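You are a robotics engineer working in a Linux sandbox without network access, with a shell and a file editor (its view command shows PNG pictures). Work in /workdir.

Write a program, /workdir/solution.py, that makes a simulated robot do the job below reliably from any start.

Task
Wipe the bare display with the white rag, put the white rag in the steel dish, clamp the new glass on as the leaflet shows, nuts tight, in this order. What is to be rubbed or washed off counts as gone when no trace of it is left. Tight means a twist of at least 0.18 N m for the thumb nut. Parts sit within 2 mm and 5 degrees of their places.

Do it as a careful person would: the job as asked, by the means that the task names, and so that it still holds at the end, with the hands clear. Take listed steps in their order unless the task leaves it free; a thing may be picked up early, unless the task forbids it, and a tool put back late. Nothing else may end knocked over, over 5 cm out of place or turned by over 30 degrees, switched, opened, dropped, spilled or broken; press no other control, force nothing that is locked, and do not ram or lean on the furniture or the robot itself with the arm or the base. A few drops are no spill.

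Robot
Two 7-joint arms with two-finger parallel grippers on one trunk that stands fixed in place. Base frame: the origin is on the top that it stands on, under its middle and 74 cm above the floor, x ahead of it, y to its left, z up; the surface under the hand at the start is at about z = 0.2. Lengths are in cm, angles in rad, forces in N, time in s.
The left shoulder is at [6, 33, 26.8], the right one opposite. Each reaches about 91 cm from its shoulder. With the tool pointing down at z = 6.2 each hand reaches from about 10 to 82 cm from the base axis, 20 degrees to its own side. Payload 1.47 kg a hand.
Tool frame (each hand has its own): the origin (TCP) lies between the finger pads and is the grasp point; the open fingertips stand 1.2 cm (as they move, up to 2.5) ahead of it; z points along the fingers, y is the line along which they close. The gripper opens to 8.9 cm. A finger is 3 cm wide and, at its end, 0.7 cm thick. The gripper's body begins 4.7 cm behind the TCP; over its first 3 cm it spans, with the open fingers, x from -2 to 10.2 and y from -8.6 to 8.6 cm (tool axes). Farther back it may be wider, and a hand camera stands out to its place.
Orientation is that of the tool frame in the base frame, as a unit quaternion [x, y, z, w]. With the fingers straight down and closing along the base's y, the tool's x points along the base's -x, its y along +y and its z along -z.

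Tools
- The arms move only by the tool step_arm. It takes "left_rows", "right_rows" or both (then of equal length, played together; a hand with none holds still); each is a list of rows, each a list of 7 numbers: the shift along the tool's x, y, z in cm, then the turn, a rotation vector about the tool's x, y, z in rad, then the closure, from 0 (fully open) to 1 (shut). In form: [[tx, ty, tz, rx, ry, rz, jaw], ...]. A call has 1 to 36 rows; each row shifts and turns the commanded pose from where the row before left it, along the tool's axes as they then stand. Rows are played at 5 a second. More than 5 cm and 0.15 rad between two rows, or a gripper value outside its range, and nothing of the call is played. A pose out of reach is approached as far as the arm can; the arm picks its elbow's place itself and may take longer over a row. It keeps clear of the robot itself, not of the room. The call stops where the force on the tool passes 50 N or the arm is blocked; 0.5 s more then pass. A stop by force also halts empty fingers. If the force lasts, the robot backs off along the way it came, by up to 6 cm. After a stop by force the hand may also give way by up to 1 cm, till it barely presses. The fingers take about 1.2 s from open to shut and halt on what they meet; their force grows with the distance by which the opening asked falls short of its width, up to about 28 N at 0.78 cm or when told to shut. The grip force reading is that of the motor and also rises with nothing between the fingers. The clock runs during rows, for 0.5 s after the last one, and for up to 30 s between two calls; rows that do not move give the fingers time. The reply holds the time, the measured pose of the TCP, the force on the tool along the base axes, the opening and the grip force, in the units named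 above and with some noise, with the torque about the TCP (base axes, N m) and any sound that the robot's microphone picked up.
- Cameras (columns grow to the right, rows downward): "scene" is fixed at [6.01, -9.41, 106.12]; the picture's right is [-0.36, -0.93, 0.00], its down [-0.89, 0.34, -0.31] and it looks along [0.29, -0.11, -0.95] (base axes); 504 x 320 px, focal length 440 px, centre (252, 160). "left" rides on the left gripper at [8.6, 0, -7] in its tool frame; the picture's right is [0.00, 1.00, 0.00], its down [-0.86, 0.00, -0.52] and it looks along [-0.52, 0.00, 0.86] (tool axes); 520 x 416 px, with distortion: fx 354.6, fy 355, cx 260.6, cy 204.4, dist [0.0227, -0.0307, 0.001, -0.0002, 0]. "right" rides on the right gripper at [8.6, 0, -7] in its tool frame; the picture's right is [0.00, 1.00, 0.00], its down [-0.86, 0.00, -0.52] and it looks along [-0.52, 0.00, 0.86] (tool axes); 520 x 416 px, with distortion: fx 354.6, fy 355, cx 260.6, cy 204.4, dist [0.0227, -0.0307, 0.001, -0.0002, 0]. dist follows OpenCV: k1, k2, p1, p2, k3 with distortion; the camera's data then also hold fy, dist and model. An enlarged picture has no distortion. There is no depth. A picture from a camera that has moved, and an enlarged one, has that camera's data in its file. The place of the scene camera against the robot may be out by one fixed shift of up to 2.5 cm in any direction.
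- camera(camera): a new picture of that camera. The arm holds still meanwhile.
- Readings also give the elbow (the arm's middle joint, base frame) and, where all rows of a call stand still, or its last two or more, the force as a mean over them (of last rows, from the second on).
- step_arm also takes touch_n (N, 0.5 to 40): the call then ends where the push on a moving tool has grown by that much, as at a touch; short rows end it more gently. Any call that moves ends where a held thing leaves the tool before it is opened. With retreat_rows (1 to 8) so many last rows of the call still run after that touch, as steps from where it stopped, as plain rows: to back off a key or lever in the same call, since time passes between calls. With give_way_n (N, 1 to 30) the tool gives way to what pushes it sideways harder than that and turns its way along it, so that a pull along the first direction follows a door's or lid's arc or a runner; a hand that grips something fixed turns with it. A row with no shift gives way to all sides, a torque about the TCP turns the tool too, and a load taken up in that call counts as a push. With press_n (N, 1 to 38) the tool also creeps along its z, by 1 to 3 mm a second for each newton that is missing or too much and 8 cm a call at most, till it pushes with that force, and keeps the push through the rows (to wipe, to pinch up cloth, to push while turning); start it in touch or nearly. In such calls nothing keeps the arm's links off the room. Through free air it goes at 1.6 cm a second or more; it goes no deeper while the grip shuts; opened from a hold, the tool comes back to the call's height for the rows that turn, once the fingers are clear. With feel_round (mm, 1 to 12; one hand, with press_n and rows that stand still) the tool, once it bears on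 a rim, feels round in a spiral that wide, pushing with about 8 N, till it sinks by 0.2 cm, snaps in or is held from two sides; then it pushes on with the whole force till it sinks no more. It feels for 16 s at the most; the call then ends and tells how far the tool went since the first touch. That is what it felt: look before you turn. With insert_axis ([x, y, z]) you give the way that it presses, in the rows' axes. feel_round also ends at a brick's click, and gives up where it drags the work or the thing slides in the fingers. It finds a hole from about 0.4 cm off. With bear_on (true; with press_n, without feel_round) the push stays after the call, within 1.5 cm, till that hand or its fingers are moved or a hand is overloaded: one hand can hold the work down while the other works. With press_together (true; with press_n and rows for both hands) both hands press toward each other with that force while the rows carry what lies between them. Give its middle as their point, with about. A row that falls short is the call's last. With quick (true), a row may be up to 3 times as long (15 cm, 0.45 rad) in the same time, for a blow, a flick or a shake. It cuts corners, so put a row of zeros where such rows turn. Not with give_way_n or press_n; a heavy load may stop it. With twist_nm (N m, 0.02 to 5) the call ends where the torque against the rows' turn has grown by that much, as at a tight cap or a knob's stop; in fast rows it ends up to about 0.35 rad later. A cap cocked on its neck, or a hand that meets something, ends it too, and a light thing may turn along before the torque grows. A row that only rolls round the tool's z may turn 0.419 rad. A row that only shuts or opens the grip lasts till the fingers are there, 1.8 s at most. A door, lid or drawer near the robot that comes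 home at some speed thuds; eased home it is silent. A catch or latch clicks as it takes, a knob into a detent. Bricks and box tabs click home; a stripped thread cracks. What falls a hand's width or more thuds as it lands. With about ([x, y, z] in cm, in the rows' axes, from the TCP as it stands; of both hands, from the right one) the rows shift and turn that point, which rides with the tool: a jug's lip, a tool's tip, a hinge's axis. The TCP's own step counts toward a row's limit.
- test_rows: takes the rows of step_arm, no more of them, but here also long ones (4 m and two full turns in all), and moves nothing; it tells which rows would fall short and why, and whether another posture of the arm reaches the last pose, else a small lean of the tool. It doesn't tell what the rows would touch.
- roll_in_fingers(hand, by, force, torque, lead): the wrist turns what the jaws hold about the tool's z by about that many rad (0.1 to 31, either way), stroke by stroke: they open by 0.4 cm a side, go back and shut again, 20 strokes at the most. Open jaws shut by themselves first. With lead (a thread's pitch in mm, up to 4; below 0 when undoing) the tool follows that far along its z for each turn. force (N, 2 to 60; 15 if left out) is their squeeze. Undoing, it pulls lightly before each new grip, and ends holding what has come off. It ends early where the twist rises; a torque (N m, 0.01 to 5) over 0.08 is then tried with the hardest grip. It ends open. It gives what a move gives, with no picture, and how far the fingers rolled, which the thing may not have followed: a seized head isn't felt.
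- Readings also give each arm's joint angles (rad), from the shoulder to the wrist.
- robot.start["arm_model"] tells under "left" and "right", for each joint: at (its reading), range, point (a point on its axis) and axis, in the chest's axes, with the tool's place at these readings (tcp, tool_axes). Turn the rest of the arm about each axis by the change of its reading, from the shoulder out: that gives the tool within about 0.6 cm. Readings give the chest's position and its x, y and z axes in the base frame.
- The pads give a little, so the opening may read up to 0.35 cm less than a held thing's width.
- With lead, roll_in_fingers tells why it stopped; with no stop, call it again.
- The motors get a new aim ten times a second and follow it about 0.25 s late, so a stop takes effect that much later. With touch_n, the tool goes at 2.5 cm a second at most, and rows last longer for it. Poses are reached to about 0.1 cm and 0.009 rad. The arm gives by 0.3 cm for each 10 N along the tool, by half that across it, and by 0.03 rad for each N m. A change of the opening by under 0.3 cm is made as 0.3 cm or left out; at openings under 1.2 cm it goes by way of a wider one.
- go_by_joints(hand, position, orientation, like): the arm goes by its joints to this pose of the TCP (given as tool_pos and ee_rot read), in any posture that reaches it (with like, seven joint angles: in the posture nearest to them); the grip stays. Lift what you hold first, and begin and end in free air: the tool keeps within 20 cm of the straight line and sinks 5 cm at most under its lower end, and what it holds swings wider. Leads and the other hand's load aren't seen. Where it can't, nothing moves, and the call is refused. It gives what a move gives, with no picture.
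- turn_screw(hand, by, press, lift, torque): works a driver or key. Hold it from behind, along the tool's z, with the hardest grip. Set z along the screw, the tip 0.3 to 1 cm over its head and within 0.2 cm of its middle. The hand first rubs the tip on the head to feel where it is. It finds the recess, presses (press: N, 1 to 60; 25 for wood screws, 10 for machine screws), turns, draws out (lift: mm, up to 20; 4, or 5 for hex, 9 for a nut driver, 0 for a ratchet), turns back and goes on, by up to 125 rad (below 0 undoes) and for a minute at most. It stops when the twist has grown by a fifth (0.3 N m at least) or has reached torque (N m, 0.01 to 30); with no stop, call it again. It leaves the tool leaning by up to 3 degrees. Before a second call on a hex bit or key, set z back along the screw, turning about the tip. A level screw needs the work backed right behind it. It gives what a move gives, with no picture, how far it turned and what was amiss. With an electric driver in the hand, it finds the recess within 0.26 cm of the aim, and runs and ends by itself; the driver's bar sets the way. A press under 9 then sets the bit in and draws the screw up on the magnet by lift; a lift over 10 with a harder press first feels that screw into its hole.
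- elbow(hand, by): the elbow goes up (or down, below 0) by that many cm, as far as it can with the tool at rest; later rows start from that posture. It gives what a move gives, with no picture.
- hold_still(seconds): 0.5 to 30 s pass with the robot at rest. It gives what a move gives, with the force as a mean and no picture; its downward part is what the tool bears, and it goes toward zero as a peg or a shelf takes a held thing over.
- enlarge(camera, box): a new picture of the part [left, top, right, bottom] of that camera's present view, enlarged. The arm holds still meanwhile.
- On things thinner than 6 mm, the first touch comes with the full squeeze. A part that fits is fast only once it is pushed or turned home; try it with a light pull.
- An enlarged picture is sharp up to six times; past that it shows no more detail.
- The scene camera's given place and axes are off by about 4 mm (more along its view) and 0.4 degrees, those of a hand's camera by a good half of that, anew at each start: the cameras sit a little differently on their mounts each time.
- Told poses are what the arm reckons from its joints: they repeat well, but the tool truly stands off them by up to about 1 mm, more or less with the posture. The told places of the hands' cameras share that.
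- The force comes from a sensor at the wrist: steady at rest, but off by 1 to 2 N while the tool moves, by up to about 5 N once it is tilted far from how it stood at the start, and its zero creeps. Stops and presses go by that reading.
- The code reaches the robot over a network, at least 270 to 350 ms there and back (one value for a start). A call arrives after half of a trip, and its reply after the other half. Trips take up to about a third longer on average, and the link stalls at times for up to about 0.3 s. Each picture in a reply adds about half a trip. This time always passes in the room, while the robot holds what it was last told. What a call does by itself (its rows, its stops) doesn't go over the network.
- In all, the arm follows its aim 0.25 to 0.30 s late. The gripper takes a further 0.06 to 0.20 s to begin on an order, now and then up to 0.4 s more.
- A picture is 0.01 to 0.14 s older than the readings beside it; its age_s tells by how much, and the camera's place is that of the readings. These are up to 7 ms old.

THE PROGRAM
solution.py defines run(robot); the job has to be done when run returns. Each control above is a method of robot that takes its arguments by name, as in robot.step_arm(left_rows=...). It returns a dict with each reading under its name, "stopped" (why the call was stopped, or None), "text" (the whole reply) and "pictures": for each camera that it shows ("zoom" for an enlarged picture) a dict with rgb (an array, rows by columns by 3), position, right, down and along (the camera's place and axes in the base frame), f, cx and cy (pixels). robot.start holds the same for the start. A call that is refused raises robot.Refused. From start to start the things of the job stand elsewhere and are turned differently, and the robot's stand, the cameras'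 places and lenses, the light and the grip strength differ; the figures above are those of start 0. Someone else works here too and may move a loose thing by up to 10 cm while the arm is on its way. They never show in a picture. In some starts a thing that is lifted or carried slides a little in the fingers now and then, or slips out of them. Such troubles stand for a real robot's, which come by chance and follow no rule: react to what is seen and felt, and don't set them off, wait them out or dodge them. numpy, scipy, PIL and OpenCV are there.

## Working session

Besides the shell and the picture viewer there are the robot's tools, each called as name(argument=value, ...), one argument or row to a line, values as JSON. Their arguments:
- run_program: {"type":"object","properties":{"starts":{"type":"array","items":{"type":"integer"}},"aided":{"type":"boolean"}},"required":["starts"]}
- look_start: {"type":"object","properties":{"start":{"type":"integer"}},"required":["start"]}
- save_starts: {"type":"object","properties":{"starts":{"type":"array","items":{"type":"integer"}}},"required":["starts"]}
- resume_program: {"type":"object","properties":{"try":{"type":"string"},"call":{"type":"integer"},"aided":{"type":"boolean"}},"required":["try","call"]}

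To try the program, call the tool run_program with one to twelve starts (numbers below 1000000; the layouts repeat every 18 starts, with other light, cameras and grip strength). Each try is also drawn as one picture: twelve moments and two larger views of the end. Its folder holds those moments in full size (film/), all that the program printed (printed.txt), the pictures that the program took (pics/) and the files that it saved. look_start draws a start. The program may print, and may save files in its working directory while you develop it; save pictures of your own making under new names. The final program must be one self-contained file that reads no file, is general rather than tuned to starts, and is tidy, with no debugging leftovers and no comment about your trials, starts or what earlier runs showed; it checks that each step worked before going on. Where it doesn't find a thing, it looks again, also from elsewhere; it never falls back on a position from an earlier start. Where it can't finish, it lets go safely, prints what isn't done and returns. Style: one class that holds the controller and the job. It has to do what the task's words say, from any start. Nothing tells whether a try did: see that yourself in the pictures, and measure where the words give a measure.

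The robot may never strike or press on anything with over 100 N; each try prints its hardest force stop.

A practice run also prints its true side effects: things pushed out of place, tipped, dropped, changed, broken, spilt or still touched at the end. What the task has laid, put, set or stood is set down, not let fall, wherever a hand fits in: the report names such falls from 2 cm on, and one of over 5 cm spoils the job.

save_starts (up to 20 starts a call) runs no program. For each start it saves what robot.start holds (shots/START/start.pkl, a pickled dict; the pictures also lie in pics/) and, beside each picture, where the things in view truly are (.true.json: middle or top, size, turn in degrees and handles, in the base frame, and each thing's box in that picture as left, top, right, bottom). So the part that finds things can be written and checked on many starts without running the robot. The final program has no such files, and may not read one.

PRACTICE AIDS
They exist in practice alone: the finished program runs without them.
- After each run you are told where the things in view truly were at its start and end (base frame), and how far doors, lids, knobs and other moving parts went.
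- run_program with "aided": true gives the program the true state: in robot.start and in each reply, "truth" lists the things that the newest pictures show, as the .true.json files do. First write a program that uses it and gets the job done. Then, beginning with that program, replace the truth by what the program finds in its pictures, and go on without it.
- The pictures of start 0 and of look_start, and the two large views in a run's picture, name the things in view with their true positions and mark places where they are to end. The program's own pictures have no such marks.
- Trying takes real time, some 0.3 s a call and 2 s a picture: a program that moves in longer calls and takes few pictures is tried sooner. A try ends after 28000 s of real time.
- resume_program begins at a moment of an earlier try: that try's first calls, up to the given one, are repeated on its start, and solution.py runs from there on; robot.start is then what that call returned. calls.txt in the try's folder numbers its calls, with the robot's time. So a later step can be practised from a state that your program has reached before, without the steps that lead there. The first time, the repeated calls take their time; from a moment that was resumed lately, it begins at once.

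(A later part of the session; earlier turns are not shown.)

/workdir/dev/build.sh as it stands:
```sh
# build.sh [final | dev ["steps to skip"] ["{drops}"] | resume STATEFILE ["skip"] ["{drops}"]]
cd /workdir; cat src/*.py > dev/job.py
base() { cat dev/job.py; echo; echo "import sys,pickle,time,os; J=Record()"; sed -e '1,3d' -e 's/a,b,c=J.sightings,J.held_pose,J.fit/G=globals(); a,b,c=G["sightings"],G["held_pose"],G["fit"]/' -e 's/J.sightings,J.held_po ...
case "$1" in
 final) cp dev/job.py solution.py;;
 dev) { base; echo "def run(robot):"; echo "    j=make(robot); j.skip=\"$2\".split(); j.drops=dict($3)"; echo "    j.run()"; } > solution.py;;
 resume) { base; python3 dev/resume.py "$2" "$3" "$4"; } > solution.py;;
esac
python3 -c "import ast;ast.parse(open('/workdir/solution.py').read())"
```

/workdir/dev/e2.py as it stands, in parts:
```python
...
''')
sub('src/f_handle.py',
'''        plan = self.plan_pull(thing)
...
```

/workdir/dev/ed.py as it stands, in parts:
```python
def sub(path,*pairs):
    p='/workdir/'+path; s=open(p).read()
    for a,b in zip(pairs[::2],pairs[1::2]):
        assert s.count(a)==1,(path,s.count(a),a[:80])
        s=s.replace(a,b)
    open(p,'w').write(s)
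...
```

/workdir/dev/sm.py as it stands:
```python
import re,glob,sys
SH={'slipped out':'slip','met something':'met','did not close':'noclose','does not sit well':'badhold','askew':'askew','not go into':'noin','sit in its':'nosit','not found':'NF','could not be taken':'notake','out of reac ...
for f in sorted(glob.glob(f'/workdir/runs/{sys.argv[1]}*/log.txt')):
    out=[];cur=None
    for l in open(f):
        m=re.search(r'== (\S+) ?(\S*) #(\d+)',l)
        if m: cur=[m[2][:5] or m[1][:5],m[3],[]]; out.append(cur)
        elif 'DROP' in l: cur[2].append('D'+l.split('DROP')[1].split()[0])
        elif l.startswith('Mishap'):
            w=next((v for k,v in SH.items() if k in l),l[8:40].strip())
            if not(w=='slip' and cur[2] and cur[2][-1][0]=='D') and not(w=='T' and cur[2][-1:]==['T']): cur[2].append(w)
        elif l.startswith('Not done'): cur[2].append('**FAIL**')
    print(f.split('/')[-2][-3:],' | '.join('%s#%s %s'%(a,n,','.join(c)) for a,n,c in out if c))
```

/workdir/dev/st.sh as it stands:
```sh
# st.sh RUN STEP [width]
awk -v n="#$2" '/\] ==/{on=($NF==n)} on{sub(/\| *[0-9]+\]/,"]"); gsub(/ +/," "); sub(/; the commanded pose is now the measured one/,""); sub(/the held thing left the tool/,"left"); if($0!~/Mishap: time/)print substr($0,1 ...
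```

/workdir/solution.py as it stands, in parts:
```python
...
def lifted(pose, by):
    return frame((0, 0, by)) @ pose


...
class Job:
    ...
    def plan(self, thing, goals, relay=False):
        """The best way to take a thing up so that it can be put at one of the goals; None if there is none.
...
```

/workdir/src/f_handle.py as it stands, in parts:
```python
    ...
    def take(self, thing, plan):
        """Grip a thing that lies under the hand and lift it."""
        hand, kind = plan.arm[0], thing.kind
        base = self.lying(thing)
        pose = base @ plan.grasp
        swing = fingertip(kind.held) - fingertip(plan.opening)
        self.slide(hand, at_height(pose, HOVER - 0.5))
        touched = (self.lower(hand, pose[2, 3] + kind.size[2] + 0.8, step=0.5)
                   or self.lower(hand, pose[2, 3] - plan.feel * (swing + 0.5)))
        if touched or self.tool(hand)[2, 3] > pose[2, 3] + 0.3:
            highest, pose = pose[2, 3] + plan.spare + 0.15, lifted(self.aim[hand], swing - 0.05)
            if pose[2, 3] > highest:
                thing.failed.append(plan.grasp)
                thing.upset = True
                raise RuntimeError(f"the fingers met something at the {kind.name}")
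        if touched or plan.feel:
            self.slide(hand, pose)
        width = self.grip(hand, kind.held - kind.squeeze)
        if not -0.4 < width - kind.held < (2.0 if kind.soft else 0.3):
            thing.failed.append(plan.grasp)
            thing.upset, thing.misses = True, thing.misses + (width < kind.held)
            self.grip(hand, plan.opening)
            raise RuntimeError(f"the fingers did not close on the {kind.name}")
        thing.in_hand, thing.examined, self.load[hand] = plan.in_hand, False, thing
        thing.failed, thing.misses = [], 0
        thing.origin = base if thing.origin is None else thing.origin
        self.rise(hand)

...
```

```bash
cd /workdir && python3 dev/sm.py 037 | cut -c1-220; sh dev/st.sh 037_start462 3 130 | sed -n '/DROP/,$p' | head -64
```

```text
450 wipe_#3 D4,notake,D9
451 wipe_#3 D0,too little of the rag stands out,D11
453 wipe_#3 D1,D10
456 wipe_#3 D3,D13,met,met,met
457 wipe_#3 D4,D8
458 wipe_#3 D3,D10
459 wipe_#3 D4,D9
460 wipe_#3 D1 | stow_#4 D13
461 wipe_#3 D1,D10
462 wipe_#3 D1,D10 | stow_#4 the rag does not lie in the dish,noclose,noclose,noclose,noclose,noclose,**FAIL**
463 wipe_#3 D2,D11
464 wipe_#3 D3,noclose,D9
[ 97.7] DROP 1 0.2 (25.41 5.35 20.97 -162.6° t0.1)
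[ 103.6] LOST in step_arm None [[25.4, 5.37, 20.95], [13.96, -57.0, 11.01]] [0.0, 8.89]
Mishap: the rag slipped out of the fingers.
[ 112.0] examine 16 rag True (24.65 9.17 0.20 -162.4° t0.0) 0.99+0.27/1.00 TRUE [25.0, 9.5] None yNone tNone
[ 117.9] confirm 17 rag True (24.28 9.33 0.20 -162.4° t0.0) 0.99+0.27/0.95 TRUE [25.0, 9.5] None yNone tNone
[ 117.9] take ('left', 'upright') (24.65 9.17 4.01 2.6° t0.0) open 5.6 merit -0.31 off -0.0 
[ 124.9] lower to 4.01 touch 4.17 
[ 128.1] grip 0.8 22.6 (24.32 9.28 4.52 2.6° t0.0) [0.0, 0.1, 2.3]
[ 133.3] confirm 19 display True (24.32 1.71 1.22 16.5° t0.5) 0.71+0.96/0.72 TRUE [24.4, 1.8] [1.3, 1.6] y17.0 t0
[ 140.2] lower to 4.22 touch 4.98 part 1.17
[ 159.1] confirm 21 display True (24.31 1.70 1.23 16.4° t0.5) 0.66+0.97/0.67 TRUE [24.4, 1.8] [1.3, 1.6] y17.0 t0
[ 159.1] smear 0.002 0.002
[ 166.0] lower to 4.22 touch 5.01 part 1.20
[ 185.0] confirm 23 display True (24.32 1.72 1.22 16.5° t0.5) 0.65+0.95/0.67 TRUE [24.4, 1.8] [1.3, 1.6] y17.0 t0
[ 185.0] smear 0.004 0.001
[ 186.8] DROP 10 0.2 (21.36 5.46 18.73 16.4° t0.3)
[ 192.7] LOST in step_arm None [[21.35, 5.48, 18.73], [13.96, -57.0, 11.01]] [0.0, 8.89]
Mishap: the rag slipped out of the fingers.
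[ 201.8] examine 25 rag True (20.27 4.74 0.20 16.4° t0.0) 0.99+0.27/1.00 TRUE [20.0, 4.4] None yNone tNone
[ 207.0] confirm 26 rag True (20.49 5.20 0.20 16.4° t0.0) 0.99+0.26/0.90 TRUE [20.0, 4.4] None yNone tNone
[ 207.0] take ('left', 'upright') (20.27 4.74 4.11 -118.6° t0.0) open 5.6 merit -0.42 off -0.0 
[ 215.8] grip 0.76 20.2 (20.56 5.10 4.47 -118.7° t0.1) [-0.8, 1.2, 7.4]
[ 222.0] confirm 28 display True (24.32 1.75 1.25 16.6° t0.6) 0.65+0.95/0.73 TRUE [24.4, 1.8] [1.3, 1.6] y17.0 t0
[ 222.0] smear 0.005 0.001
[ 232.7] lower to 4.22 touch 4.93 part 1.02
[ 252.0] confirm 30 display True (24.29 1.69 1.19 16.6° t0.6) 0.76+0.97/0.77 TRUE [24.4, 1.8] [1.3, 1.6] y17.0 t0
[ 252.0] smear 0.003 0.001
[ 259.0] lower to 4.21 touch 4.91 part 1.00
[ 278.0] confirm 32 display True (24.34 1.70 1.21 16.6° t0.6) 0.75+1.00/0.77 TRUE [24.4, 1.8] [1.3, 1.6] y17.0 t0
[ 278.0] smear 0.003 0.003
[ 284.9] lower to 4.21 touch 4.91 part 1.00
[ 304.0] confirm 34 display True (24.30 1.68 1.19 16.6° t0.7) 0.76+1.00/0.78 TRUE [24.4, 1.8] [1.3, 1.6] y17.0 t0
[ 304.0] smear 0.003 0.002
```

```bash
cd /workdir && sh dev/st.sh 037_start462 4 130 | head -20; sh dev/st.sh 037_start456 3 130 | sed -n '/DROP 13/,$p' | head -24; grep -h "lower to.*touch" runs/037_*/log.txt runs/036*/log.txt | awk '{print}' | grep -v part | wc -l
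```

```text
[ 304.0] == stow_rag #4
[ 310.0] confirm 35 dish True (41.45 -9.89 0.03 90.0° t0.3) 0.75+0.93/0.69 TRUE [41.5, -9.8] [0.2, 2.4] y-90.0 t0
[ 317.4] lower to 3.36 touch 3.62 part -0.29
[ 322.1] stow_rag 36 rag True (38.79 -10.77 -0.29 -179.7° t0.0) 0.99+0.30/1.00 TRUE [38.8, -10.5] None yNone tNone
[ 322.1] confirm 36 dish True (41.42 -9.88 -0.02 89.9° t0.1) 0.68+0.66/0.96 TRUE [41.5, -9.8] [0.2, 2.4] y-90.0 t0
Mishap: the rag does not lie in the dish.
[ 327.6] confirm 37 rag True (38.90 -10.66 -0.29 -179.7° t0.0) 1.00+0.30/0.85 TRUE [38.8, -10.5] None yNone tNone
[ 327.6] take ('left', 'upright') (39.99 -10.77 3.11 -179.7° t0.0) open 5.6 merit -0.42 off -1.2 
[ 337.6] grip 0.53 28.3 (40.21 -10.77 3.48 -179.5° t0.4) [0.2, 0.2, 6.5]
[ 340.4] grip 5.59 0.1 (40.19 -10.74 3.48 -179.5° t0.4) [-0.2, 0.1, -0.3]
Mishap: the fingers did not close on the rag.
[ 357.4] examine 39 rag True (40.36 -10.61 -0.29 -179.7° t0.0) 0.99+0.30/1.00 TRUE [40.0, -10.7] None yNone tNone
[ 362.9] confirm 40 rag True (41.02 -10.50 -0.29 -179.7° t0.0) 0.99+0.29/0.85 TRUE [40.0, -10.7] None yNone tNone
[ 362.9] take ('right', 'folded') (40.36 -10.61 3.11 -179.7° t0.0) open 5.6 merit 1.36 off -0.0 
[ 372.5] grip 0.53 28.2 (41.12 -10.48 3.44 -179.9° t0.3) [0.2, -0.2, 7.9]
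[ 375.5] grip 5.62 0.0 (41.10 -10.46 3.52 -179.8° t0.3) [0.0, -0.1, 0.0]
Mishap: the fingers did not close on the rag.
[ 387.5] examine 42 rag True (40.80 -10.71 -0.29 -179.7° t0.0) 1.00+0.31/1.00 TRUE [40.1, -10.8] None yNone tNone
[ 391.0] confirm 43 rag True (40.98 -10.96 -0.29 -179.7° t0.0) 1.00+0.30/1.00 TRUE [40.1, -10.8] None yNone tNone
[ 391.0] take ('right', 'folded') (40.80 -10.71 3.11 150.3° t0.0) open 5.6 merit 0.44 off 0.0 
[ 256.2] DROP 13 1.0 (14.87 -6.84 21.00 0.1° t0.2)
[ 262.2] LOST in step_arm None [[14.88, -6.85, 20.98], [13.99, -56.97, 10.98]] [0.0, 8.89]
Mishap: the rag slipped out of the fingers.
[ 271.6] examine 27 rag True (10.81 -7.48 0.20 0.0° t0.0) 0.95+0.26/1.00 TRUE [11.3, -7.1] None yNone tNone
[ 276.0] confirm 28 rag True (11.22 -6.84 0.20 0.0° t0.0) 1.00+0.27/0.80 TRUE [11.3, -7.1] None yNone tNone
[ 276.0] take ('left', 'upright') (10.50 -8.64 2.51 -105.0° t0.0) open 5.6 merit 2.65 off 1.2 
[ 283.3] lower to 2.51 touch 2.92 
Mishap: the fingers met something at the rag.
[ 305.5] examine 30 rag True (11.24 -7.93 0.20 0.0° t0.0) 0.96+0.26/1.00 TRUE [11.3, -7.2] None yNone tNone
[ 310.7] confirm 31 rag True (11.20 -7.31 0.20 0.0° t0.0) 1.00+0.28/0.91 TRUE [11.3, -7.2] None yNone tNone
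[ 310.7] take ('left', 'upright') (10.39 -8.78 2.51 -135.0° t0.0) open 5.6 merit 1.84 off 1.2 
[ 318.1] lower to 2.51 touch 2.92 
Mishap: the fingers met something at the rag.
[ 328.0] examine 33 rag True (10.92 -7.49 0.20 0.0° t0.0) 0.96+0.28/1.00 TRUE [11.0, -7.1] None yNone tNone
[ 332.4] posture off 0.32 [ 1.47 0.01 -0.01 2.45 0. 0.69 2.5 ] [ 1.15 0.01 0.3 2.44 -0. 0.69 2.5 ]
[ 332.4] confirm 34 rag True (10.63 -7.47 0.20 0.0° t0.0) 0.99+0.28/1.00 TRUE [11.0, -7.1] None yNone tNone
[ 332.4] take ('left', 'upright') (10.92 -7.49 2.51 60.0° t0.0) open 4.9 merit 0.18 off -0.0 
[ 339.5] lower to 2.51 touch 3.07 
Mishap: the fingers met something at the rag.
[ 355.1] examine 36 rag True (10.75 -7.46 0.20 0.0° t0.0) 0.96+0.29/1.00 TRUE [10.9, -7.1] None yNone tNone
[ 361.3] confirm 37 rag True (10.84 -7.09 0.20 0.0° t0.0) 0.99+0.29/0.90 TRUE [10.9, -7.1] None yNone tNone
[ 361.3] take ('left', 'upright') (10.75 -7.46 3.81 -75.0° t0.0) open 5.6 merit -1.01 off 0.0 
[ 370.9] grip 0.86 24.7 (10.85 -7.10 3.84 -75.2° t0.2) [-0.1, 0.3, 0.3]
[ 377.2] confirm 39 display True (17.03 -1.43 1.19 -0.1° t0.7) 0.74+0.94/0.74 TRUE [17.2, -1.4] [1.3, 1.6] y0.0 t0
57
```

```bash
cd /workdir/dev && cat > e6.py <<'EOF'
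from ed import *
sub('src/f_handle.py',
'''            highest, pose = pose[2, 3] + plan.spare + 0.15, lifted(self.aim[hand], swing - 0.05)
''','''            highest = pose[2, 3] + plan.spare + (1.0 if kind.soft else 0.15)
            pose = lifted(self.aim[hand], swing - 0.05)
''',
'''        if not -0.4 < width - kind.held < (2.0 if kind.soft else 0.3):
''','''        thinner, thicker = (0.6, 2.0) if kind.soft else (0.4, 0.3)
        if not kind.held - thinner < width < kind.held + thicker:
''')
EOF
python3 e6.py; cd ..; sed -i 's/    cap=170/    cap=330/' dev/harness.py; sh dev/build.sh dev "wipe_display stow_rag" "guide=0.4,display=0.5,glass=0.5,pad=0.5,plate=0.5,washer=0.4,nut=0.15"; tail -3 solution.py
```

```text
def run(robot):
    j=make(robot); j.skip="wipe_display stow_rag".split(); j.drops=dict(guide=0.4,display=0.5,glass=0.5,pad=0.5,plate=0.5,washer=0.4,nut=0.15)
    j.run()
```

run_program(
  starts=[465,466,467,468,469,470,471,472,473,474,475,476],
  aided=true,
)

```text
start 465: the program ran to its end; ended at 1333 s after 463 calls; force stops 0; side effects: none; picture: runs/038_start465/film.png
truly, at the start (base frame, cm): white rag middle [38.9, -26.4, 1.5], its own corners [[40.5, -23.7, 2.2], [41.4, -24.4, 1.6], [41.2, -24.4, 1.0], [39.9, -24.1, 0.5]], 31% lying open; bare display middle [26.7, -0.6, 1.5], turned -13.0 degrees; dish top [41.5, -14.8, 0.6], turned -90.0 degrees; end guide middle [46.0, -61.6, 0.8], turned -14.0 degrees; cover glass middle [29.3, 10.1, 1.4], turned -13.0 degrees; silicone pad middle [41.4, -42.4, 0.6], turned 31.0 degrees; pressure plate middle [23.0, -48.8, 0.6], turned -118.0 degrees; nylon washer middle [40.6, -31.7, 0.5], turned 1.0 degrees; nylon washer middle [27.6, -63.5, 0.4], turned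 55.0 degrees; thumb nut middle [47.6, -2.9, 0.9], turned 118.0 degrees; thumb nut middle [53.4, 0.3, 0.9], turned 134.0 degrees; steel dish middle [41.5, -14.8, 1.3], turned -90.0 degrees; glass rest middle [28.1, 5.2, 0.8], turned -103.0 degrees; leaflet middle [62.5, -25.6, 13.5], turned -94.0 degrees
truly, at the end (base frame, cm): white rag middle [39.1, -26.3, 1.5], its own corners [[40.7, -23.7, 2.2], [41.6, -24.3, 1.6], [41.5, -24.4, 1.0], [40.2, -24.1, 0.5]], 32% lying open; bare display middle [27.7, -6.7, 1.5], turned -1.0 degrees; dish top [41.5, -14.8, 0.6], turned -90.0 degrees; end guide middle [28.0, -26.5, 2.0], turned -90.0 degrees; cover glass middle [28.1, -3.5, 1.6], turned -15.0 degrees; silicone pad middle [28.1, -20.0, 2.2], turned 90.0 degrees; pressure plate middle [28.0, -20.1, 3.2], turned -90.0 degrees; nylon washer middle [28.0, -10.3, 3.7], turned -18.0 degrees; thumb nut middle [28.0, -10.4, 4.6], turned 54.0 degrees
Not done
Not done
The job is done.

start 466: the program ran to its end; ended at 1206 s after 421 calls; force stops 0; side effects: none; picture: runs/038_start466/film.png
truly, at the start (base frame, cm): white rag middle [38.9, -21.4, 1.5], its own corners [[40.6, -18.7, 2.2], [41.4, -19.4, 1.6], [41.2, -19.4, 1.0], [39.9, -19.1, 0.5]], 31% lying open; bare display middle [19.6, 3.1, 1.4], turned 3.0 degrees; dish top [41.5, -9.8, 0.6], turned -90.0 degrees; end guide middle [29.0, -53.7, 0.8], turned 104.0 degrees; cover glass middle [19.1, 14.1, 1.3], turned 3.0 degrees; silicone pad middle [29.5, -42.3, 0.6], turned -101.0 degrees; pressure plate middle [20.0, -42.8, 0.6], turned -85.0 degrees; nylon washer middle [32.0, 6.1, 0.5], turned 7.0 degrees; nylon washer middle [38.4, -31.4, 0.5], turned 49.0 degrees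; thumb nut middle [50.7, 5.0, 0.9], turned -113.0 degrees; thumb nut middle [35.0, 13.0, 0.9], turned -165.0 degrees; steel dish middle [41.5, -9.8, 1.3], turned -90.0 degrees; leaflet middle [62.7, -26.5, 13.5], turned -104.0 degrees; stock carton middle [65.1, 36.4, 7.5], turned 3.0 degrees; stock carton middle [65.3, 36.7, 4.5], turned 0.0 degrees
truly, at the end (base frame, cm): white rag middle [38.9, -21.4, 1.5], its own corners [[40.6, -18.7, 2.2], [41.4, -19.4, 1.6], [41.2, -19.4, 1.0], [39.9, -19.1, 0.5]], 31% lying open; dish top [41.5, -9.8, 0.6], turned -90.0 degrees; end guide middle [28.0, -21.6, 2.0], turned -90.0 degrees; silicone pad middle [28.0, -15.0, 2.6], turned -90.0 degrees; pressure plate middle [28.0, -15.1, 3.3], turned -90.0 degrees; nylon washer middle [28.0, -5.5, 4.0], turned 111.0 degrees; thumb nut middle [28.0, -24.6, 4.9], turned -112.0 degrees; thumb nut middle [28.0, -5.4, 4.9], turned 34.0 degrees; stock carton middle [65.1, 36.4, 7.5], turned 3.0 degrees; stock carton middle [65.3, 36.7, 4.5], turned 0.0 degrees; stock carton middle [65.5, 37.0, 1.5], turned -2.0 degrees
The job is done.

start 467: the program ran to its end; ended at 1074 s after 394 calls; force stops 0; side effects: none; picture: runs/038_start467/film.png
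truly, at the start (base frame, cm): white rag middle [38.9, -31.3, 1.5], its own corners [[40.6, -28.7, 2.2], [41.4, -29.4, 1.6], [41.2, -29.4, 1.0], [39.9, -29.1, 0.5]], 31% lying open; bare display middle [19.5, -3.3, 1.5], turned -31.0 degrees; dish top [41.5, -19.8, 0.6], turned -90.0 degrees; end guide middle [41.9, -43.8, 0.8], turned -18.0 degrees; cover glass middle [25.1, 6.1, 1.4], turned -31.0 degrees; silicone pad middle [33.0, -43.2, 0.6], turned -86.0 degrees; pressure plate middle [19.4, -61.4, 0.6], turned 166.0 degrees; nylon washer middle [50.3, -60.1, 0.5], turned 61.0 degrees; nylon washer middle [40.3, -59.9, 0.5], turned 155.0 degrees; thumb nut middle [30.2, 15.9, 0.9], turned 10.0 degrees; thumb nut middle [31.8, -12.1, 0.9], turned 9.0 degrees; glass rest middle [22.6, 1.8, 0.8], turned -121.0 degrees; steel dish middle [41.5, -19.8, 1.3], turned -90.0 degrees
truly, at the end (base frame, cm): white rag middle [38.7, -31.4, 1.5], its own corners [[40.1, -28.7, 2.3], [41.2, -29.5, 1.7], [41.2, -29.4, 1.1], [39.9, -29.1, 0.5]], 30% lying open; bare display middle [28.0, -25.1, 2.0], turned -90.0 degrees; dish top [41.7, -19.8, 0.6], turned -90.0 degrees; end guide middle [28.0, -31.6, 2.0], turned -90.0 degrees; cover glass middle [28.0, -25.0, 2.2], turned -90.0 degrees; silicone pad middle [28.0, -25.0, 2.6], turned -90.0 degrees; pressure plate middle [28.0, -25.0, 3.3], turned 90.0 degrees; nylon washer middle [28.0, -15.4, 4.0], turned 169.0 degrees; thumb nut middle [28.0, -15.4, 4.9], turned 15.0 degrees; thumb nut middle [28.0, -34.6, 5.0], turned 102.0 degrees
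The job is done.

start 468: the program ran to its end; ended at 876 s after 301 calls; force stops 0; side effects: none; picture: runs/038_start468/film.png
truly, at the start (base frame, cm): white rag middle [38.9, -31.3, 1.5], its own corners [[40.6, -28.7, 2.2], [41.4, -29.4, 1.6], [41.2, -29.4, 1.0], [39.9, -29.1, 0.5]], 31% lying open; bare display middle [25.2, -6.4, 1.5], turned -3.0 degrees; dish top [41.5, -19.8, 0.6], turned -90.0 degrees; end guide middle [29.3, -68.9, 0.7], turned 98.0 degrees; cover glass middle [25.8, 4.6, 1.4], turned -3.0 degrees; silicone pad middle [39.5, -45.8, 0.6], turned 40.0 degrees; pressure plate middle [19.2, -51.3, 0.6], turned 13.0 degrees; nylon washer middle [39.6, -36.8, 0.5], turned -12.0 degrees; nylon washer middle [34.6, -54.9, 0.5], turned 113.0 degrees; thumb nut middle [47.2, -4.2, 0.9], turned 62.0 degrees; thumb nut middle [42.7, 9.1, 0.9], turned -75.0 degrees; steel dish middle [41.5, -19.8, 1.3], turned -90.0 degrees; glass rest middle [25.6, -0.4, 0.8], turned -93.0 degrees; stock carton middle [65.1, 26.4, 7.5], turned 3.0 degrees; leaflet middle [61.4, -36.8, 13.5], turned -101.0 degrees; stock carton middle [65.3, 26.7, 4.5], turned 0.0 degrees
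truly, at the end (base frame, cm): white rag middle [39.1, -32.0, 1.5], its own corners [[41.0, -29.8, 2.2], [41.9, -30.6, 1.6], [41.8, -30.1, 1.1], [40.4, -29.5, 0.5]], 32% lying open; bare display middle [28.1, -25.0, 2.0], turned -90.0 degrees; dish top [41.5, -19.8, 0.6], turned -90.0 degrees; end guide middle [28.0, -31.5, 2.0], turned -91.0 degrees; cover glass middle [28.0, -25.0, 2.2], turned -89.0 degrees; silicone pad middle [28.1, -25.0, 2.6], turned 90.0 degrees; pressure plate middle [28.0, -25.0, 3.4], turned 90.0 degrees; thumb nut middle [28.0, -34.6, 5.0], turned 66.0 degrees; thumb nut middle [28.0, -15.4, 4.9], turned -51.0 degrees
The job is done.

start 469: the program ran to its end; ended at 1508 s after 487 calls; force stops 0; side effects: none; picture: runs/038_start469/film.png
truly, at the start (base frame, cm): white rag middle [38.9, -26.3, 1.5], its own corners [[40.6, -23.7, 2.2], [41.4, -24.4, 1.6], [41.2, -24.4, 1.0], [39.9, -24.1, 0.5]], 31% lying open; bare display middle [27.8, 4.2, 1.5], turned -7.0 degrees; dish top [41.5, -14.8, 0.6], turned -90.0 degrees; end guide middle [29.5, -52.3, 0.8], turned -50.0 degrees; cover glass middle [29.2, 15.1, 1.4], turned -7.0 degrees; silicone pad middle [44.2, -38.4, 0.6], turned -108.0 degrees; pressure plate middle [19.9, -42.7, 0.6], turned -97.0 degrees; nylon washer middle [52.5, -52.1, 0.5], turned 175.0 degrees; nylon washer middle [36.6, -57.0, 0.5], turned 56.0 degrees; thumb nut middle [40.3, 7.3, 0.9], turned -169.0 degrees; thumb nut middle [45.6, -4.8, 0.9], turned -149.0 degrees; steel dish middle [41.5, -14.8, 1.3], turned -90.0 degrees; glass rest middle [28.6, 10.1, 0.8], turned -97.0 degrees; leaflet middle [64.0, -27.3, 13.5], turned -98.0 degrees; stock carton middle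 [65.1, 31.4, 7.5], turned 3.0 degrees; stock carton middle [65.3, 31.7, 4.5], turned 0.0 degrees
truly, at the end (base frame, cm): white rag middle [38.9, -26.3, 1.5], its own corners [[40.6, -23.7, 2.2], [41.4, -24.4, 1.6], [41.2, -24.4, 1.0], [39.9, -24.1, 0.5]], 31% lying open; bare display middle [28.0, -20.1, 2.0], turned -90.0 degrees; dish top [41.5, -14.8, 0.6], turned -90.0 degrees; silicone pad middle [28.0, -20.6, 3.0], turned -90.0 degrees; pressure plate middle [28.0, -19.9, 3.7], turned -90.0 degrees; nylon washer middle [37.3, -57.8, 1.1], turned 61.0 degrees; thumb nut middle [28.0, -10.4, 4.6], turned -104.0 degrees; stock carton middle [65.1, 31.4, 7.5], turned 3.0 degrees; glass rest middle [28.6, 10.1, 0.8], turned -97.0 degrees; stock carton middle [65.3, 31.7, 4.5], turned 0.0 degrees
Not done
Not done
The job is done.

start 470: the program ran to its end; ended at 1252 s after 448 calls; force stops 0; side effects: none; picture: runs/038_start470/film.png
truly, at the start (base frame, cm): white rag middle [38.9, -26.3, 1.5], its own corners [[40.6, -23.7, 2.2], [41.4, -24.4, 1.6], [41.2, -24.4, 1.0], [39.9, -24.1, 0.5]], 31% lying open; bare display middle [35.2, -1.9, 1.5], turned 10.0 degrees; dish top [43.8, -14.9, 0.6], turned 91.0 degrees; end guide middle [33.5, -56.5, 0.8], turned -88.0 degrees; cover glass middle [33.2, 8.9, 1.4], turned 10.0 degrees; silicone pad middle [37.1, -40.1, 0.6], turned -91.0 degrees; pressure plate middle [21.6, -49.5, 0.6], turned -107.0 degrees; nylon washer middle [35.1, -49.5, 0.5], turned 21.0 degrees; nylon washer middle [49.0, -32.1, 0.5], turned 99.0 degrees; thumb nut middle [46.5, -4.2, 0.9], turned 55.0 degrees; thumb nut middle [20.2, -12.3, 0.9], turned 162.0 degrees; leaflet middle [65.0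, -17.5, 13.5], turned -95.0 degrees; steel dish middle [43.8, -14.9, 1.3], turned 91.0 degrees; glass rest middle [34.1, 4.0, 0.8], turned -80.0 degrees; stock carton middle [65.1, 31.4, 7.5], turned 3.0 degrees; stock carton middle [65.3, 31.7, 4.5], turned 0.0 degrees
truly, at the end (base frame, cm): white rag middle [38.9, -26.3, 1.5], its own corners [[40.6, -23.7, 2.2], [41.4, -24.4, 1.6], [41.2, -24.4, 1.0], [39.9, -24.1, 0.5]], 31% lying open; bare display middle [28.0, -20.0, 2.0], turned -90.0 degrees; dish top [43.8, -14.9, 0.6], turned 91.0 degrees; end guide middle [28.0, -26.6, 2.0], turned -90.0 degrees; cover glass middle [28.0, -20.0, 2.2], turned 90.0 degrees; silicone pad middle [28.0, -20.1, 2.6], turned -90.0 degrees; pressure plate middle [28.0, -20.1, 3.3], turned -90.0 degrees; thumb nut middle [28.0, -10.4, 4.9], turned -116.0 degrees; thumb nut middle [28.0, -29.6, 5.0], turned -127.0 degrees; stock carton middle [65.1, 31.4, 7.5], turned 3.0 degrees; stock carton middle [65.3, 31.7, 4.5], turned 0.0 degrees
The job is done.

start 471: the program ran to its end; ended at 1007 s after 317 calls; force stops 0; side effects: none; picture: runs/038_start471/film.png
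truly, at the start (base frame, cm): white rag middle [38.9, -26.3, 1.5], its own corners [[40.6, -23.7, 2.2], [41.4, -24.4, 1.6], [41.2, -24.4, 1.0], [39.9, -24.1, 0.5]], 31% lying open; bare display middle [30.9, 2.0, 1.5], turned 15.0 degrees; dish top [42.5, -16.5, 0.6], turned 175.0 degrees; cover glass middle [28.0, 12.6, 1.4], turned 15.0 degrees; silicone pad middle [35.2, -41.1, 0.6], turned -68.0 degrees; pressure plate middle [21.7, -45.0, 0.6], turned -90.0 degrees; nylon washer middle [42.0, -7.1, 0.5], turned -74.0 degrees; nylon washer middle [47.0, -25.6, 0.5], turned -15.0 degrees; thumb nut middle [45.0, -35.9, 0.9], turned 165.0 degrees; thumb nut middle [46.1, 0.9, 0.9], turned -15.0 degrees; leaflet middle [63.2, -24.7, 13.5], turned -83.0 degrees; steel dish middle [42.5, -16.5, 1.3], turned 175.0 degrees; glass rest middle [29.3, 7.8, 0.8], turned -75.0 degrees; stock carton middle [65.1, 31.4, 7.5], turned 3.0 degrees; stock carton middle [65.3, 31.7, 4.5], turned 0.0 degrees
truly, at the end (base frame, cm): white rag middle [38.9, -26.3, 1.5], its own corners [[40.6, -23.7, 2.2], [41.4, -24.4, 1.6], [41.2, -24.4, 1.0], [39.9, -24.1, 0.5]], 31% lying open; bare display middle [28.0, -20.0, 2.1], turned -90.0 degrees; dish top [42.5, -16.5, 0.6], turned 175.0 degrees; end guide middle [28.0, -26.6, 2.0], turned -90.0 degrees; cover glass middle [28.0, -20.1, 2.3], turned 90.0 degrees; silicone pad middle [28.0, -20.0, 2.8], turned -90.0 degrees; pressure plate middle [28.0, -20.1, 3.5], turned -90.0 degrees; nylon washer middle [35.5, -10.5, 0.5], turned -109.0 degrees; thumb nut middle [28.0, -29.6, 4.8], turned 46.0 degrees; thumb nut middle [28.0, -10.4, 4.9], turned -103.0 degrees; stock carton middle [65.1, 31.4, 7.5], turned 3.0 degrees;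 stock carton middle [65.3, 31.7, 4.5], turned 0.0 degrees
Not done
The job is done.

start 472: the program ran to its end; ended at 973 s after 338 calls; force stops 0; side effects: none; picture: runs/038_start472/film.png
truly, at the start (base frame, cm): white rag middle [38.9, -31.3, 1.5], its own corners [[40.6, -28.7, 2.2], [41.4, -29.4, 1.6], [41.2, -29.4, 1.0], [39.9, -29.1, 0.5]], 31% lying open; bare display middle [20.9, -7.5, 1.5], turned -4.0 degrees; dish top [41.5, -19.8, 0.6], turned -90.0 degrees; end guide middle [42.7, -59.5, 0.8], turned -178.0 degrees; cover glass middle [21.8, 3.4, 1.4], turned -4.0 degrees; silicone pad middle [40.4, -43.2, 0.6], turned 169.0 degrees; pressure plate middle [20.1, -56.4, 0.6], turned 10.0 degrees; nylon washer middle [26.3, -67.6, 0.5], turned -171.0 degrees; nylon washer middle [45.2, -67.3, 0.5], turned 40.0 degrees; thumb nut middle [41.8, 7.6, 0.9], turned 42.0 degrees; steel dish middle [41.5, -19.8, 1.3], turned -90.0 degrees; glass rest middle [21.4, -1.6, 0.8], turned -94.0 degrees; leaflet middle [62.8, -18.5, 13.5], turned -90.0 degrees
truly, at the end (base frame, cm): white rag middle [39.2, -30.9, 1.5], its own corners [[40.3, -28.0, 2.3], [41.4, -28.6, 1.7], [41.5, -28.9, 1.1], [40.1, -28.6, 0.5]], 33% lying open; bare display middle [28.0, -25.0, 2.0], turned -90.0 degrees; dish top [41.5, -19.8, 0.6], turned -90.0 degrees; end guide middle [28.0, -31.5, 2.0], turned -90.0 degrees; cover glass middle [28.0, -25.0, 2.2], turned -90.0 degrees; pressure plate middle [28.0, -25.0, 3.3], turned 90.0 degrees; thumb nut middle [28.0, -34.6, 4.9], turned 95.0 degrees; thumb nut middle [28.0, -15.4, 4.9], turned -148.0 degrees
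The job is done.

start 473: the program ran to its end; ended at 1265 s after 442 calls; force stops 0; side effects: none; picture: runs/038_start473/film.png
truly, at the start (base frame, cm): white rag middle [38.9, -26.4, 1.5], its own corners [[40.5, -23.7, 2.2], [41.4, -24.4, 1.6], [41.2, -24.4, 1.0], [39.9, -24.1, 0.5]], 31% lying open; bare display middle [23.1, -2.0, 1.5], turned -16.0 degrees; dish top [42.9, -11.6, 0.6], turned 78.0 degrees; end guide middle [48.0, -54.6, 0.8], turned 160.0 degrees; cover glass middle [26.1, 8.5, 1.4], turned -16.0 degrees; silicone pad middle [37.7, -39.7, 0.6], turned -85.0 degrees; pressure plate middle [19.5, -45.9, 0.6], turned -97.0 degrees; nylon washer middle [45.0, -25.0, 0.5], turned 22.0 degrees; nylon washer middle [35.7, -64.8, 0.3], turned -153.0 degrees; thumb nut middle [26.2, 20.7, 0.9], turned -111.0 degrees; thumb nut middle [39.9, 11.8, 0.9], turned -20.0 degrees; leaflet middle [63.4, -11.7, 13.5], turned -84.0 degrees; steel dish middle [42.9, -11.6, 1.3], turned 78.0 degrees; glass rest middle [24.7, 3.7, 0.8], turned -106.0 degrees; stock carton middle [65.1, 31.4, 7.5], turned 3.0 degrees; stock carton middle [65.3, 31.7, 4.5], turned 0.0 degrees
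truly, at the end (base frame, cm): white rag middle [38.9, -26.4, 1.5], its own corners [[40.5, -23.7, 2.2], [41.4, -24.4, 1.6], [41.2, -24.4, 1.0], [39.9, -24.1, 0.5]], 31% lying open; dish top [42.9, -11.6, 0.6], turned 78.0 degrees; end guide middle [28.0, -26.6, 2.0], turned -90.0 degrees; cover glass middle [28.0, -20.0, 2.3], turned -90.0 degrees; silicone pad middle [28.1, -20.0, 2.8], turned -90.0 degrees; pressure plate middle [28.0, -20.0, 3.5], turned -90.0 degrees; nylon washer middle [27.9, -10.4, 3.9], turned 68.0 degrees; nylon washer middle [43.9, -21.4, 1.1], turned -116.0 degrees; thumb nut middle [28.0, -10.4, 4.8], turned -87.0 degrees; thumb nut middle [28.0, -29.6, 4.9], turned -108.0 degrees; stock carton middle [65.1, 31.4, 7.5], turned 3.0 degrees; stock carton middle [65.3, 31.7, 4.5], turned 0.0 degrees
Not done
The job is done.

start 474: the program ran to its end; ended at 1741 s after 647 calls; force stops 0; side effects: none; picture: runs/038_start474/film.png
truly, at the start (base frame, cm): white rag middle [33.9, -31.3, 1.5], its own corners [[35.6, -28.7, 2.2], [36.4, -29.4, 1.6], [36.2, -29.4, 1.0], [34.9, -29.1, 0.5]], 31% lying open; bare display middle [17.1, -1.6, 1.5], turned 1.0 degrees; dish top [36.5, -19.8, 0.6], turned -90.0 degrees; end guide middle [42.1, -62.2, 0.8], turned -79.0 degrees; cover glass middle [16.9, 9.4, 1.4], turned 1.0 degrees; silicone pad middle [24.6, -44.9, 0.6], turned -82.0 degrees; pressure plate middle [15.4, -61.6, 0.6], turned -177.0 degrees; nylon washer middle [47.0, -44.5, 0.5], turned -71.0 degrees; nylon washer middle [33.1, -43.6, 0.5], turned 71.0 degrees; thumb nut middle [32.9, -3.9, 0.9], turned 105.0 degrees; thumb nut middle [27.8, 0.9, 0.9], turned 0.0 degrees; leaflet middle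 [57.6, -16.4, 13.5], turned -85.0 degrees; steel dish middle [36.5, -19.8, 1.3], turned -90.0 degrees; glass rest middle [17.0, 4.4, 0.8], turned -89.0 degrees; stock carton middle [60.1, 26.4, 7.5], turned 3.0 degrees; stock carton middle [60.3, 26.7, 4.5], turned 0.0 degrees
truly, at the end (base frame, cm): white rag middle [33.9, -31.3, 1.5], its own corners [[35.6, -28.7, 2.2], [36.4, -29.4, 1.6], [36.2, -29.4, 1.0], [34.9, -29.1, 0.5]], 31% lying open; dish top [36.5, -19.8, 0.6], turned -90.0 degrees; end guide middle [23.0, -31.6, 2.0], turned -90.0 degrees; cover glass middle [22.3, -8.6, 0.5], turned -15.0 degrees; silicone pad middle [23.0, -25.0, 2.4], turned -90.0 degrees; pressure plate middle [23.0, -24.9, 3.2], turned -90.0 degrees; thumb nut middle [23.0, -34.6, 4.9], turned 157.0 degrees; thumb nut middle [23.0, -15.4, 4.8], turned 152.0 degrees; stock carton middle [60.1, 26.4, 7.5], turned 3.0 degrees; stock carton middle [60.3, 26.7, 4.5], turned 0.0 degrees; stock carton middle [60.5, 27.0, 1.5], turned -2.0 degrees; steel dish middle [36.5, -19.8, 1.3], turned -90.0 degrees
Mishap: the fingers met something at the end guide.
Not done
Not done
The job is done.

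start 475: the program ran to its end; ended at 1124 s after 413 calls; force stops 0; side effects: none; picture: runs/038_start475/film.png
truly, at the start (base frame, cm): white rag middle [38.9, -21.4, 1.5], its own corners [[40.6, -18.7, 2.2], [41.4, -19.4, 1.6], [41.2, -19.4, 1.0], [39.9, -19.1, 0.5]], 31% lying open; bare display middle [29.6, 9.2, 1.5], turned 23.0 degrees; dish top [41.5, -9.8, 0.6], turned -90.0 degrees; end guide middle [23.1, -55.1, 0.8], turned -136.0 degrees; cover glass middle [25.2, 19.3, 1.4], turned 23.0 degrees; silicone pad middle [38.8, -32.7, 0.6], turned -115.0 degrees; pressure plate middle [19.7, -34.1, 0.6], turned -88.0 degrees; nylon washer middle [44.5, -44.9, 0.5], turned 93.0 degrees; nylon washer middle [31.8, -49.5, 0.5], turned -41.0 degrees; thumb nut middle [33.5, 0.3, 0.9], turned 75.0 degrees; thumb nut middle [42.0, 7.1, 0.9], turned 33.0 degrees; leaflet middle [65.3, -14.0, 13.5], turned -94.0 degrees; steel dish middle [41.5, -9.8, 1.3], turned -90.0 degrees; glass rest middle [27.2, 14.7, 0.8], turned -67.0 degrees
truly, at the end (base frame, cm): white rag middle [38.9, -21.4, 1.5], its own corners [[40.6, -18.7, 2.2], [41.4, -19.4, 1.6], [41.2, -19.4, 1.0], [39.9, -19.1, 0.5]], 31% lying open; bare display middle [28.0, -15.1, 2.0], turned -90.0 degrees; dish top [41.5, -9.8, 0.6], turned -90.0 degrees; end guide middle [28.0, -21.6, 2.0], turned -90.0 degrees; cover glass middle [28.0, -15.0, 2.2], turned 90.0 degrees; silicone pad middle [28.1, -15.0, 2.6], turned -90.0 degrees; pressure plate middle [28.0, -15.0, 3.3], turned -90.0 degrees; thumb nut middle [28.0, -24.6, 5.0], turned 97.0 degrees; thumb nut middle [28.0, -5.4, 4.9], turned -145.0 degrees; glass rest middle [27.2, 14.7, 0.8], turned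 -67.0 degrees; stock carton middle [65.1, 36.4, 7.5], turned 3.0 degrees; stock carton middle [65.3, 36.7, 4.5], turned 0.0 degrees; stock carton middle [65.5, 37.0, 1.5], turned -2.0 degrees
Mishap: the fingers did not close on the end guide.
The job is done.

start 476: the program ran to its end; ended at 1431 s after 524 calls; force stops 0; side effects: none; picture: runs/038_start476/film.png
truly, at the start (base frame, cm): white rag middle [38.9, -26.4, 1.5], its own corners [[40.5, -23.7, 2.2], [41.4, -24.4, 1.6], [41.2, -24.4, 1.0], [39.9, -24.1, 0.5]], 31% lying open; bare display middle [24.1, -0.9, 1.5], turned -14.0 degrees; dish top [42.5, -8.4, 0.6], turned -179.0 degrees; end guide middle [44.4, -33.3, 0.8], turned 25.0 degrees; cover glass middle [26.8, 9.8, 1.4], turned -14.0 degrees; silicone pad middle [40.2, -44.1, 0.6], turned -22.0 degrees; pressure plate middle [19.6, -54.9, 0.6], turned -121.0 degrees; nylon washer middle [38.1, -60.6, 0.5], turned 148.0 degrees; thumb nut middle [20.1, -14.7, 0.9], turned 90.0 degrees; thumb nut middle [40.5, 4.5, 0.9], turned 125.0 degrees; steel dish middle [42.5, -8.4, 1.3], turned -179.0 degrees; leaflet middle [64.2, -18.1, 13.5], turned -98.0 degrees; glass rest middle [25.6, 4.9, 0.8], turned -104.0 degrees; stock carton middle [65.1, 31.4, 7.5], turned 3.0 degrees; stock carton middle [65.3, 31.7, 4.5], turned 0.0 degrees
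truly, at the end (base frame, cm): white rag middle [38.7, -26.4, 1.5], its own corners [[40.2, -23.8, 2.4], [41.3, -24.7, 1.6], [41.3, -24.5, 1.1], [39.9, -24.1, 0.5]], 30% lying open; dish top [42.5, -8.4, 0.6], turned -179.0 degrees; end guide middle [28.0, -26.6, 2.0], turned -90.0 degrees; cover glass middle [28.0, -20.0, 2.3], turned -90.0 degrees; silicone pad middle [28.1, -20.0, 2.8], turned -90.0 degrees; pressure plate middle [27.9, -20.0, 3.5], turned -90.0 degrees; thumb nut middle [28.0, -29.6, 4.9], turned -87.0 degrees; thumb nut middle [28.0, -10.4, 4.8], turned -66.0 degrees; stock carton middle [65.1, 31.4, 7.5], turned 3.0 degrees; stock carton middle [65.3, 31.7, 4.5], turned 0.0 degrees
Not done
The job is done.
```

```bash
cd /workdir && python3 dev/sm.py 038 | cut -c1-260
```

```text
465 guide#5 D0.6 | displ#6 D0.3,met,noclose,noclose,noclose,noclose,**FAIL** | glass#7 D0.3,noclose,noclose,noclose,noclose,noclose,**FAIL** | pad#8 D0.3 | nut#13 D0.0 | nut#15 the nut does not come tight.
466 guide#5 D0.0 | displ#6 D0.6 | glass#7 D0.6 | pad#8 D1.0 | plate#9 nosit | washe#10 D0.0 | washe#11 D0.0
467 guide#5 D0.3 | glass#7 D0.0 | pad#8 D0.0 | plate#9 D1.0 | washe#10 D1.0 | nut#12 D0.3 | nut#13 D0.3
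468 glass#7 D0.3 | pad#8 D0.6 | plate#9 D0.0 | washe#11 D1.0
469 displ#6 D0.3 | glass#7 D0.0 | washe#10 D0.0,NF,T,**FAIL** | washe#11 D0.6,OOR,OOR,OOR,OOR,OOR,**FAIL** | nut#15 the nut does not come tight.
470 guide#5 D0.0 | displ#6 slip,slip,met,slip | glass#7 D0.3 | pad#8 met,D1.0 | plate#9 nosit,D0.6
471 guide#5 D0.0 | glass#7 D0.0 | washe#10 D0.0 | washe#11 D0.3,OOR,OOR,OOR,OOR,OOR,**FAIL**
472 displ#6 D0.0 | pad#8 slip,noclose,D0.3 | washe#10 D0.3 | nut#16 the nut could not be turned: it
473 guide#5 D0.0 | glass#7 D1.0 | washe#10 D1.0,NF,T,**FAIL** | washe#11 D1.0
474 guide#5 met,D0.0 | displ#6 D0.0 | glass#7 D0.6,noclose,noclose,noclose,met,noclose,**FAIL** | washe#10 D0.6,NF,T,**FAIL** | nut#13 D0.0
475 guide#5 noclose,D0.3 | displ#6 D0.6,noclose | glass#7 D0.0 | nut#12 D1.0 | nut#16 the nut could not be turned: it
476 guide#5 D0.3,nogo | displ#6 slip,D0.3 | glass#7 D0.6 | pad#8 D0.0 | washe#10 D0.3,NF,T,**FAIL**
```

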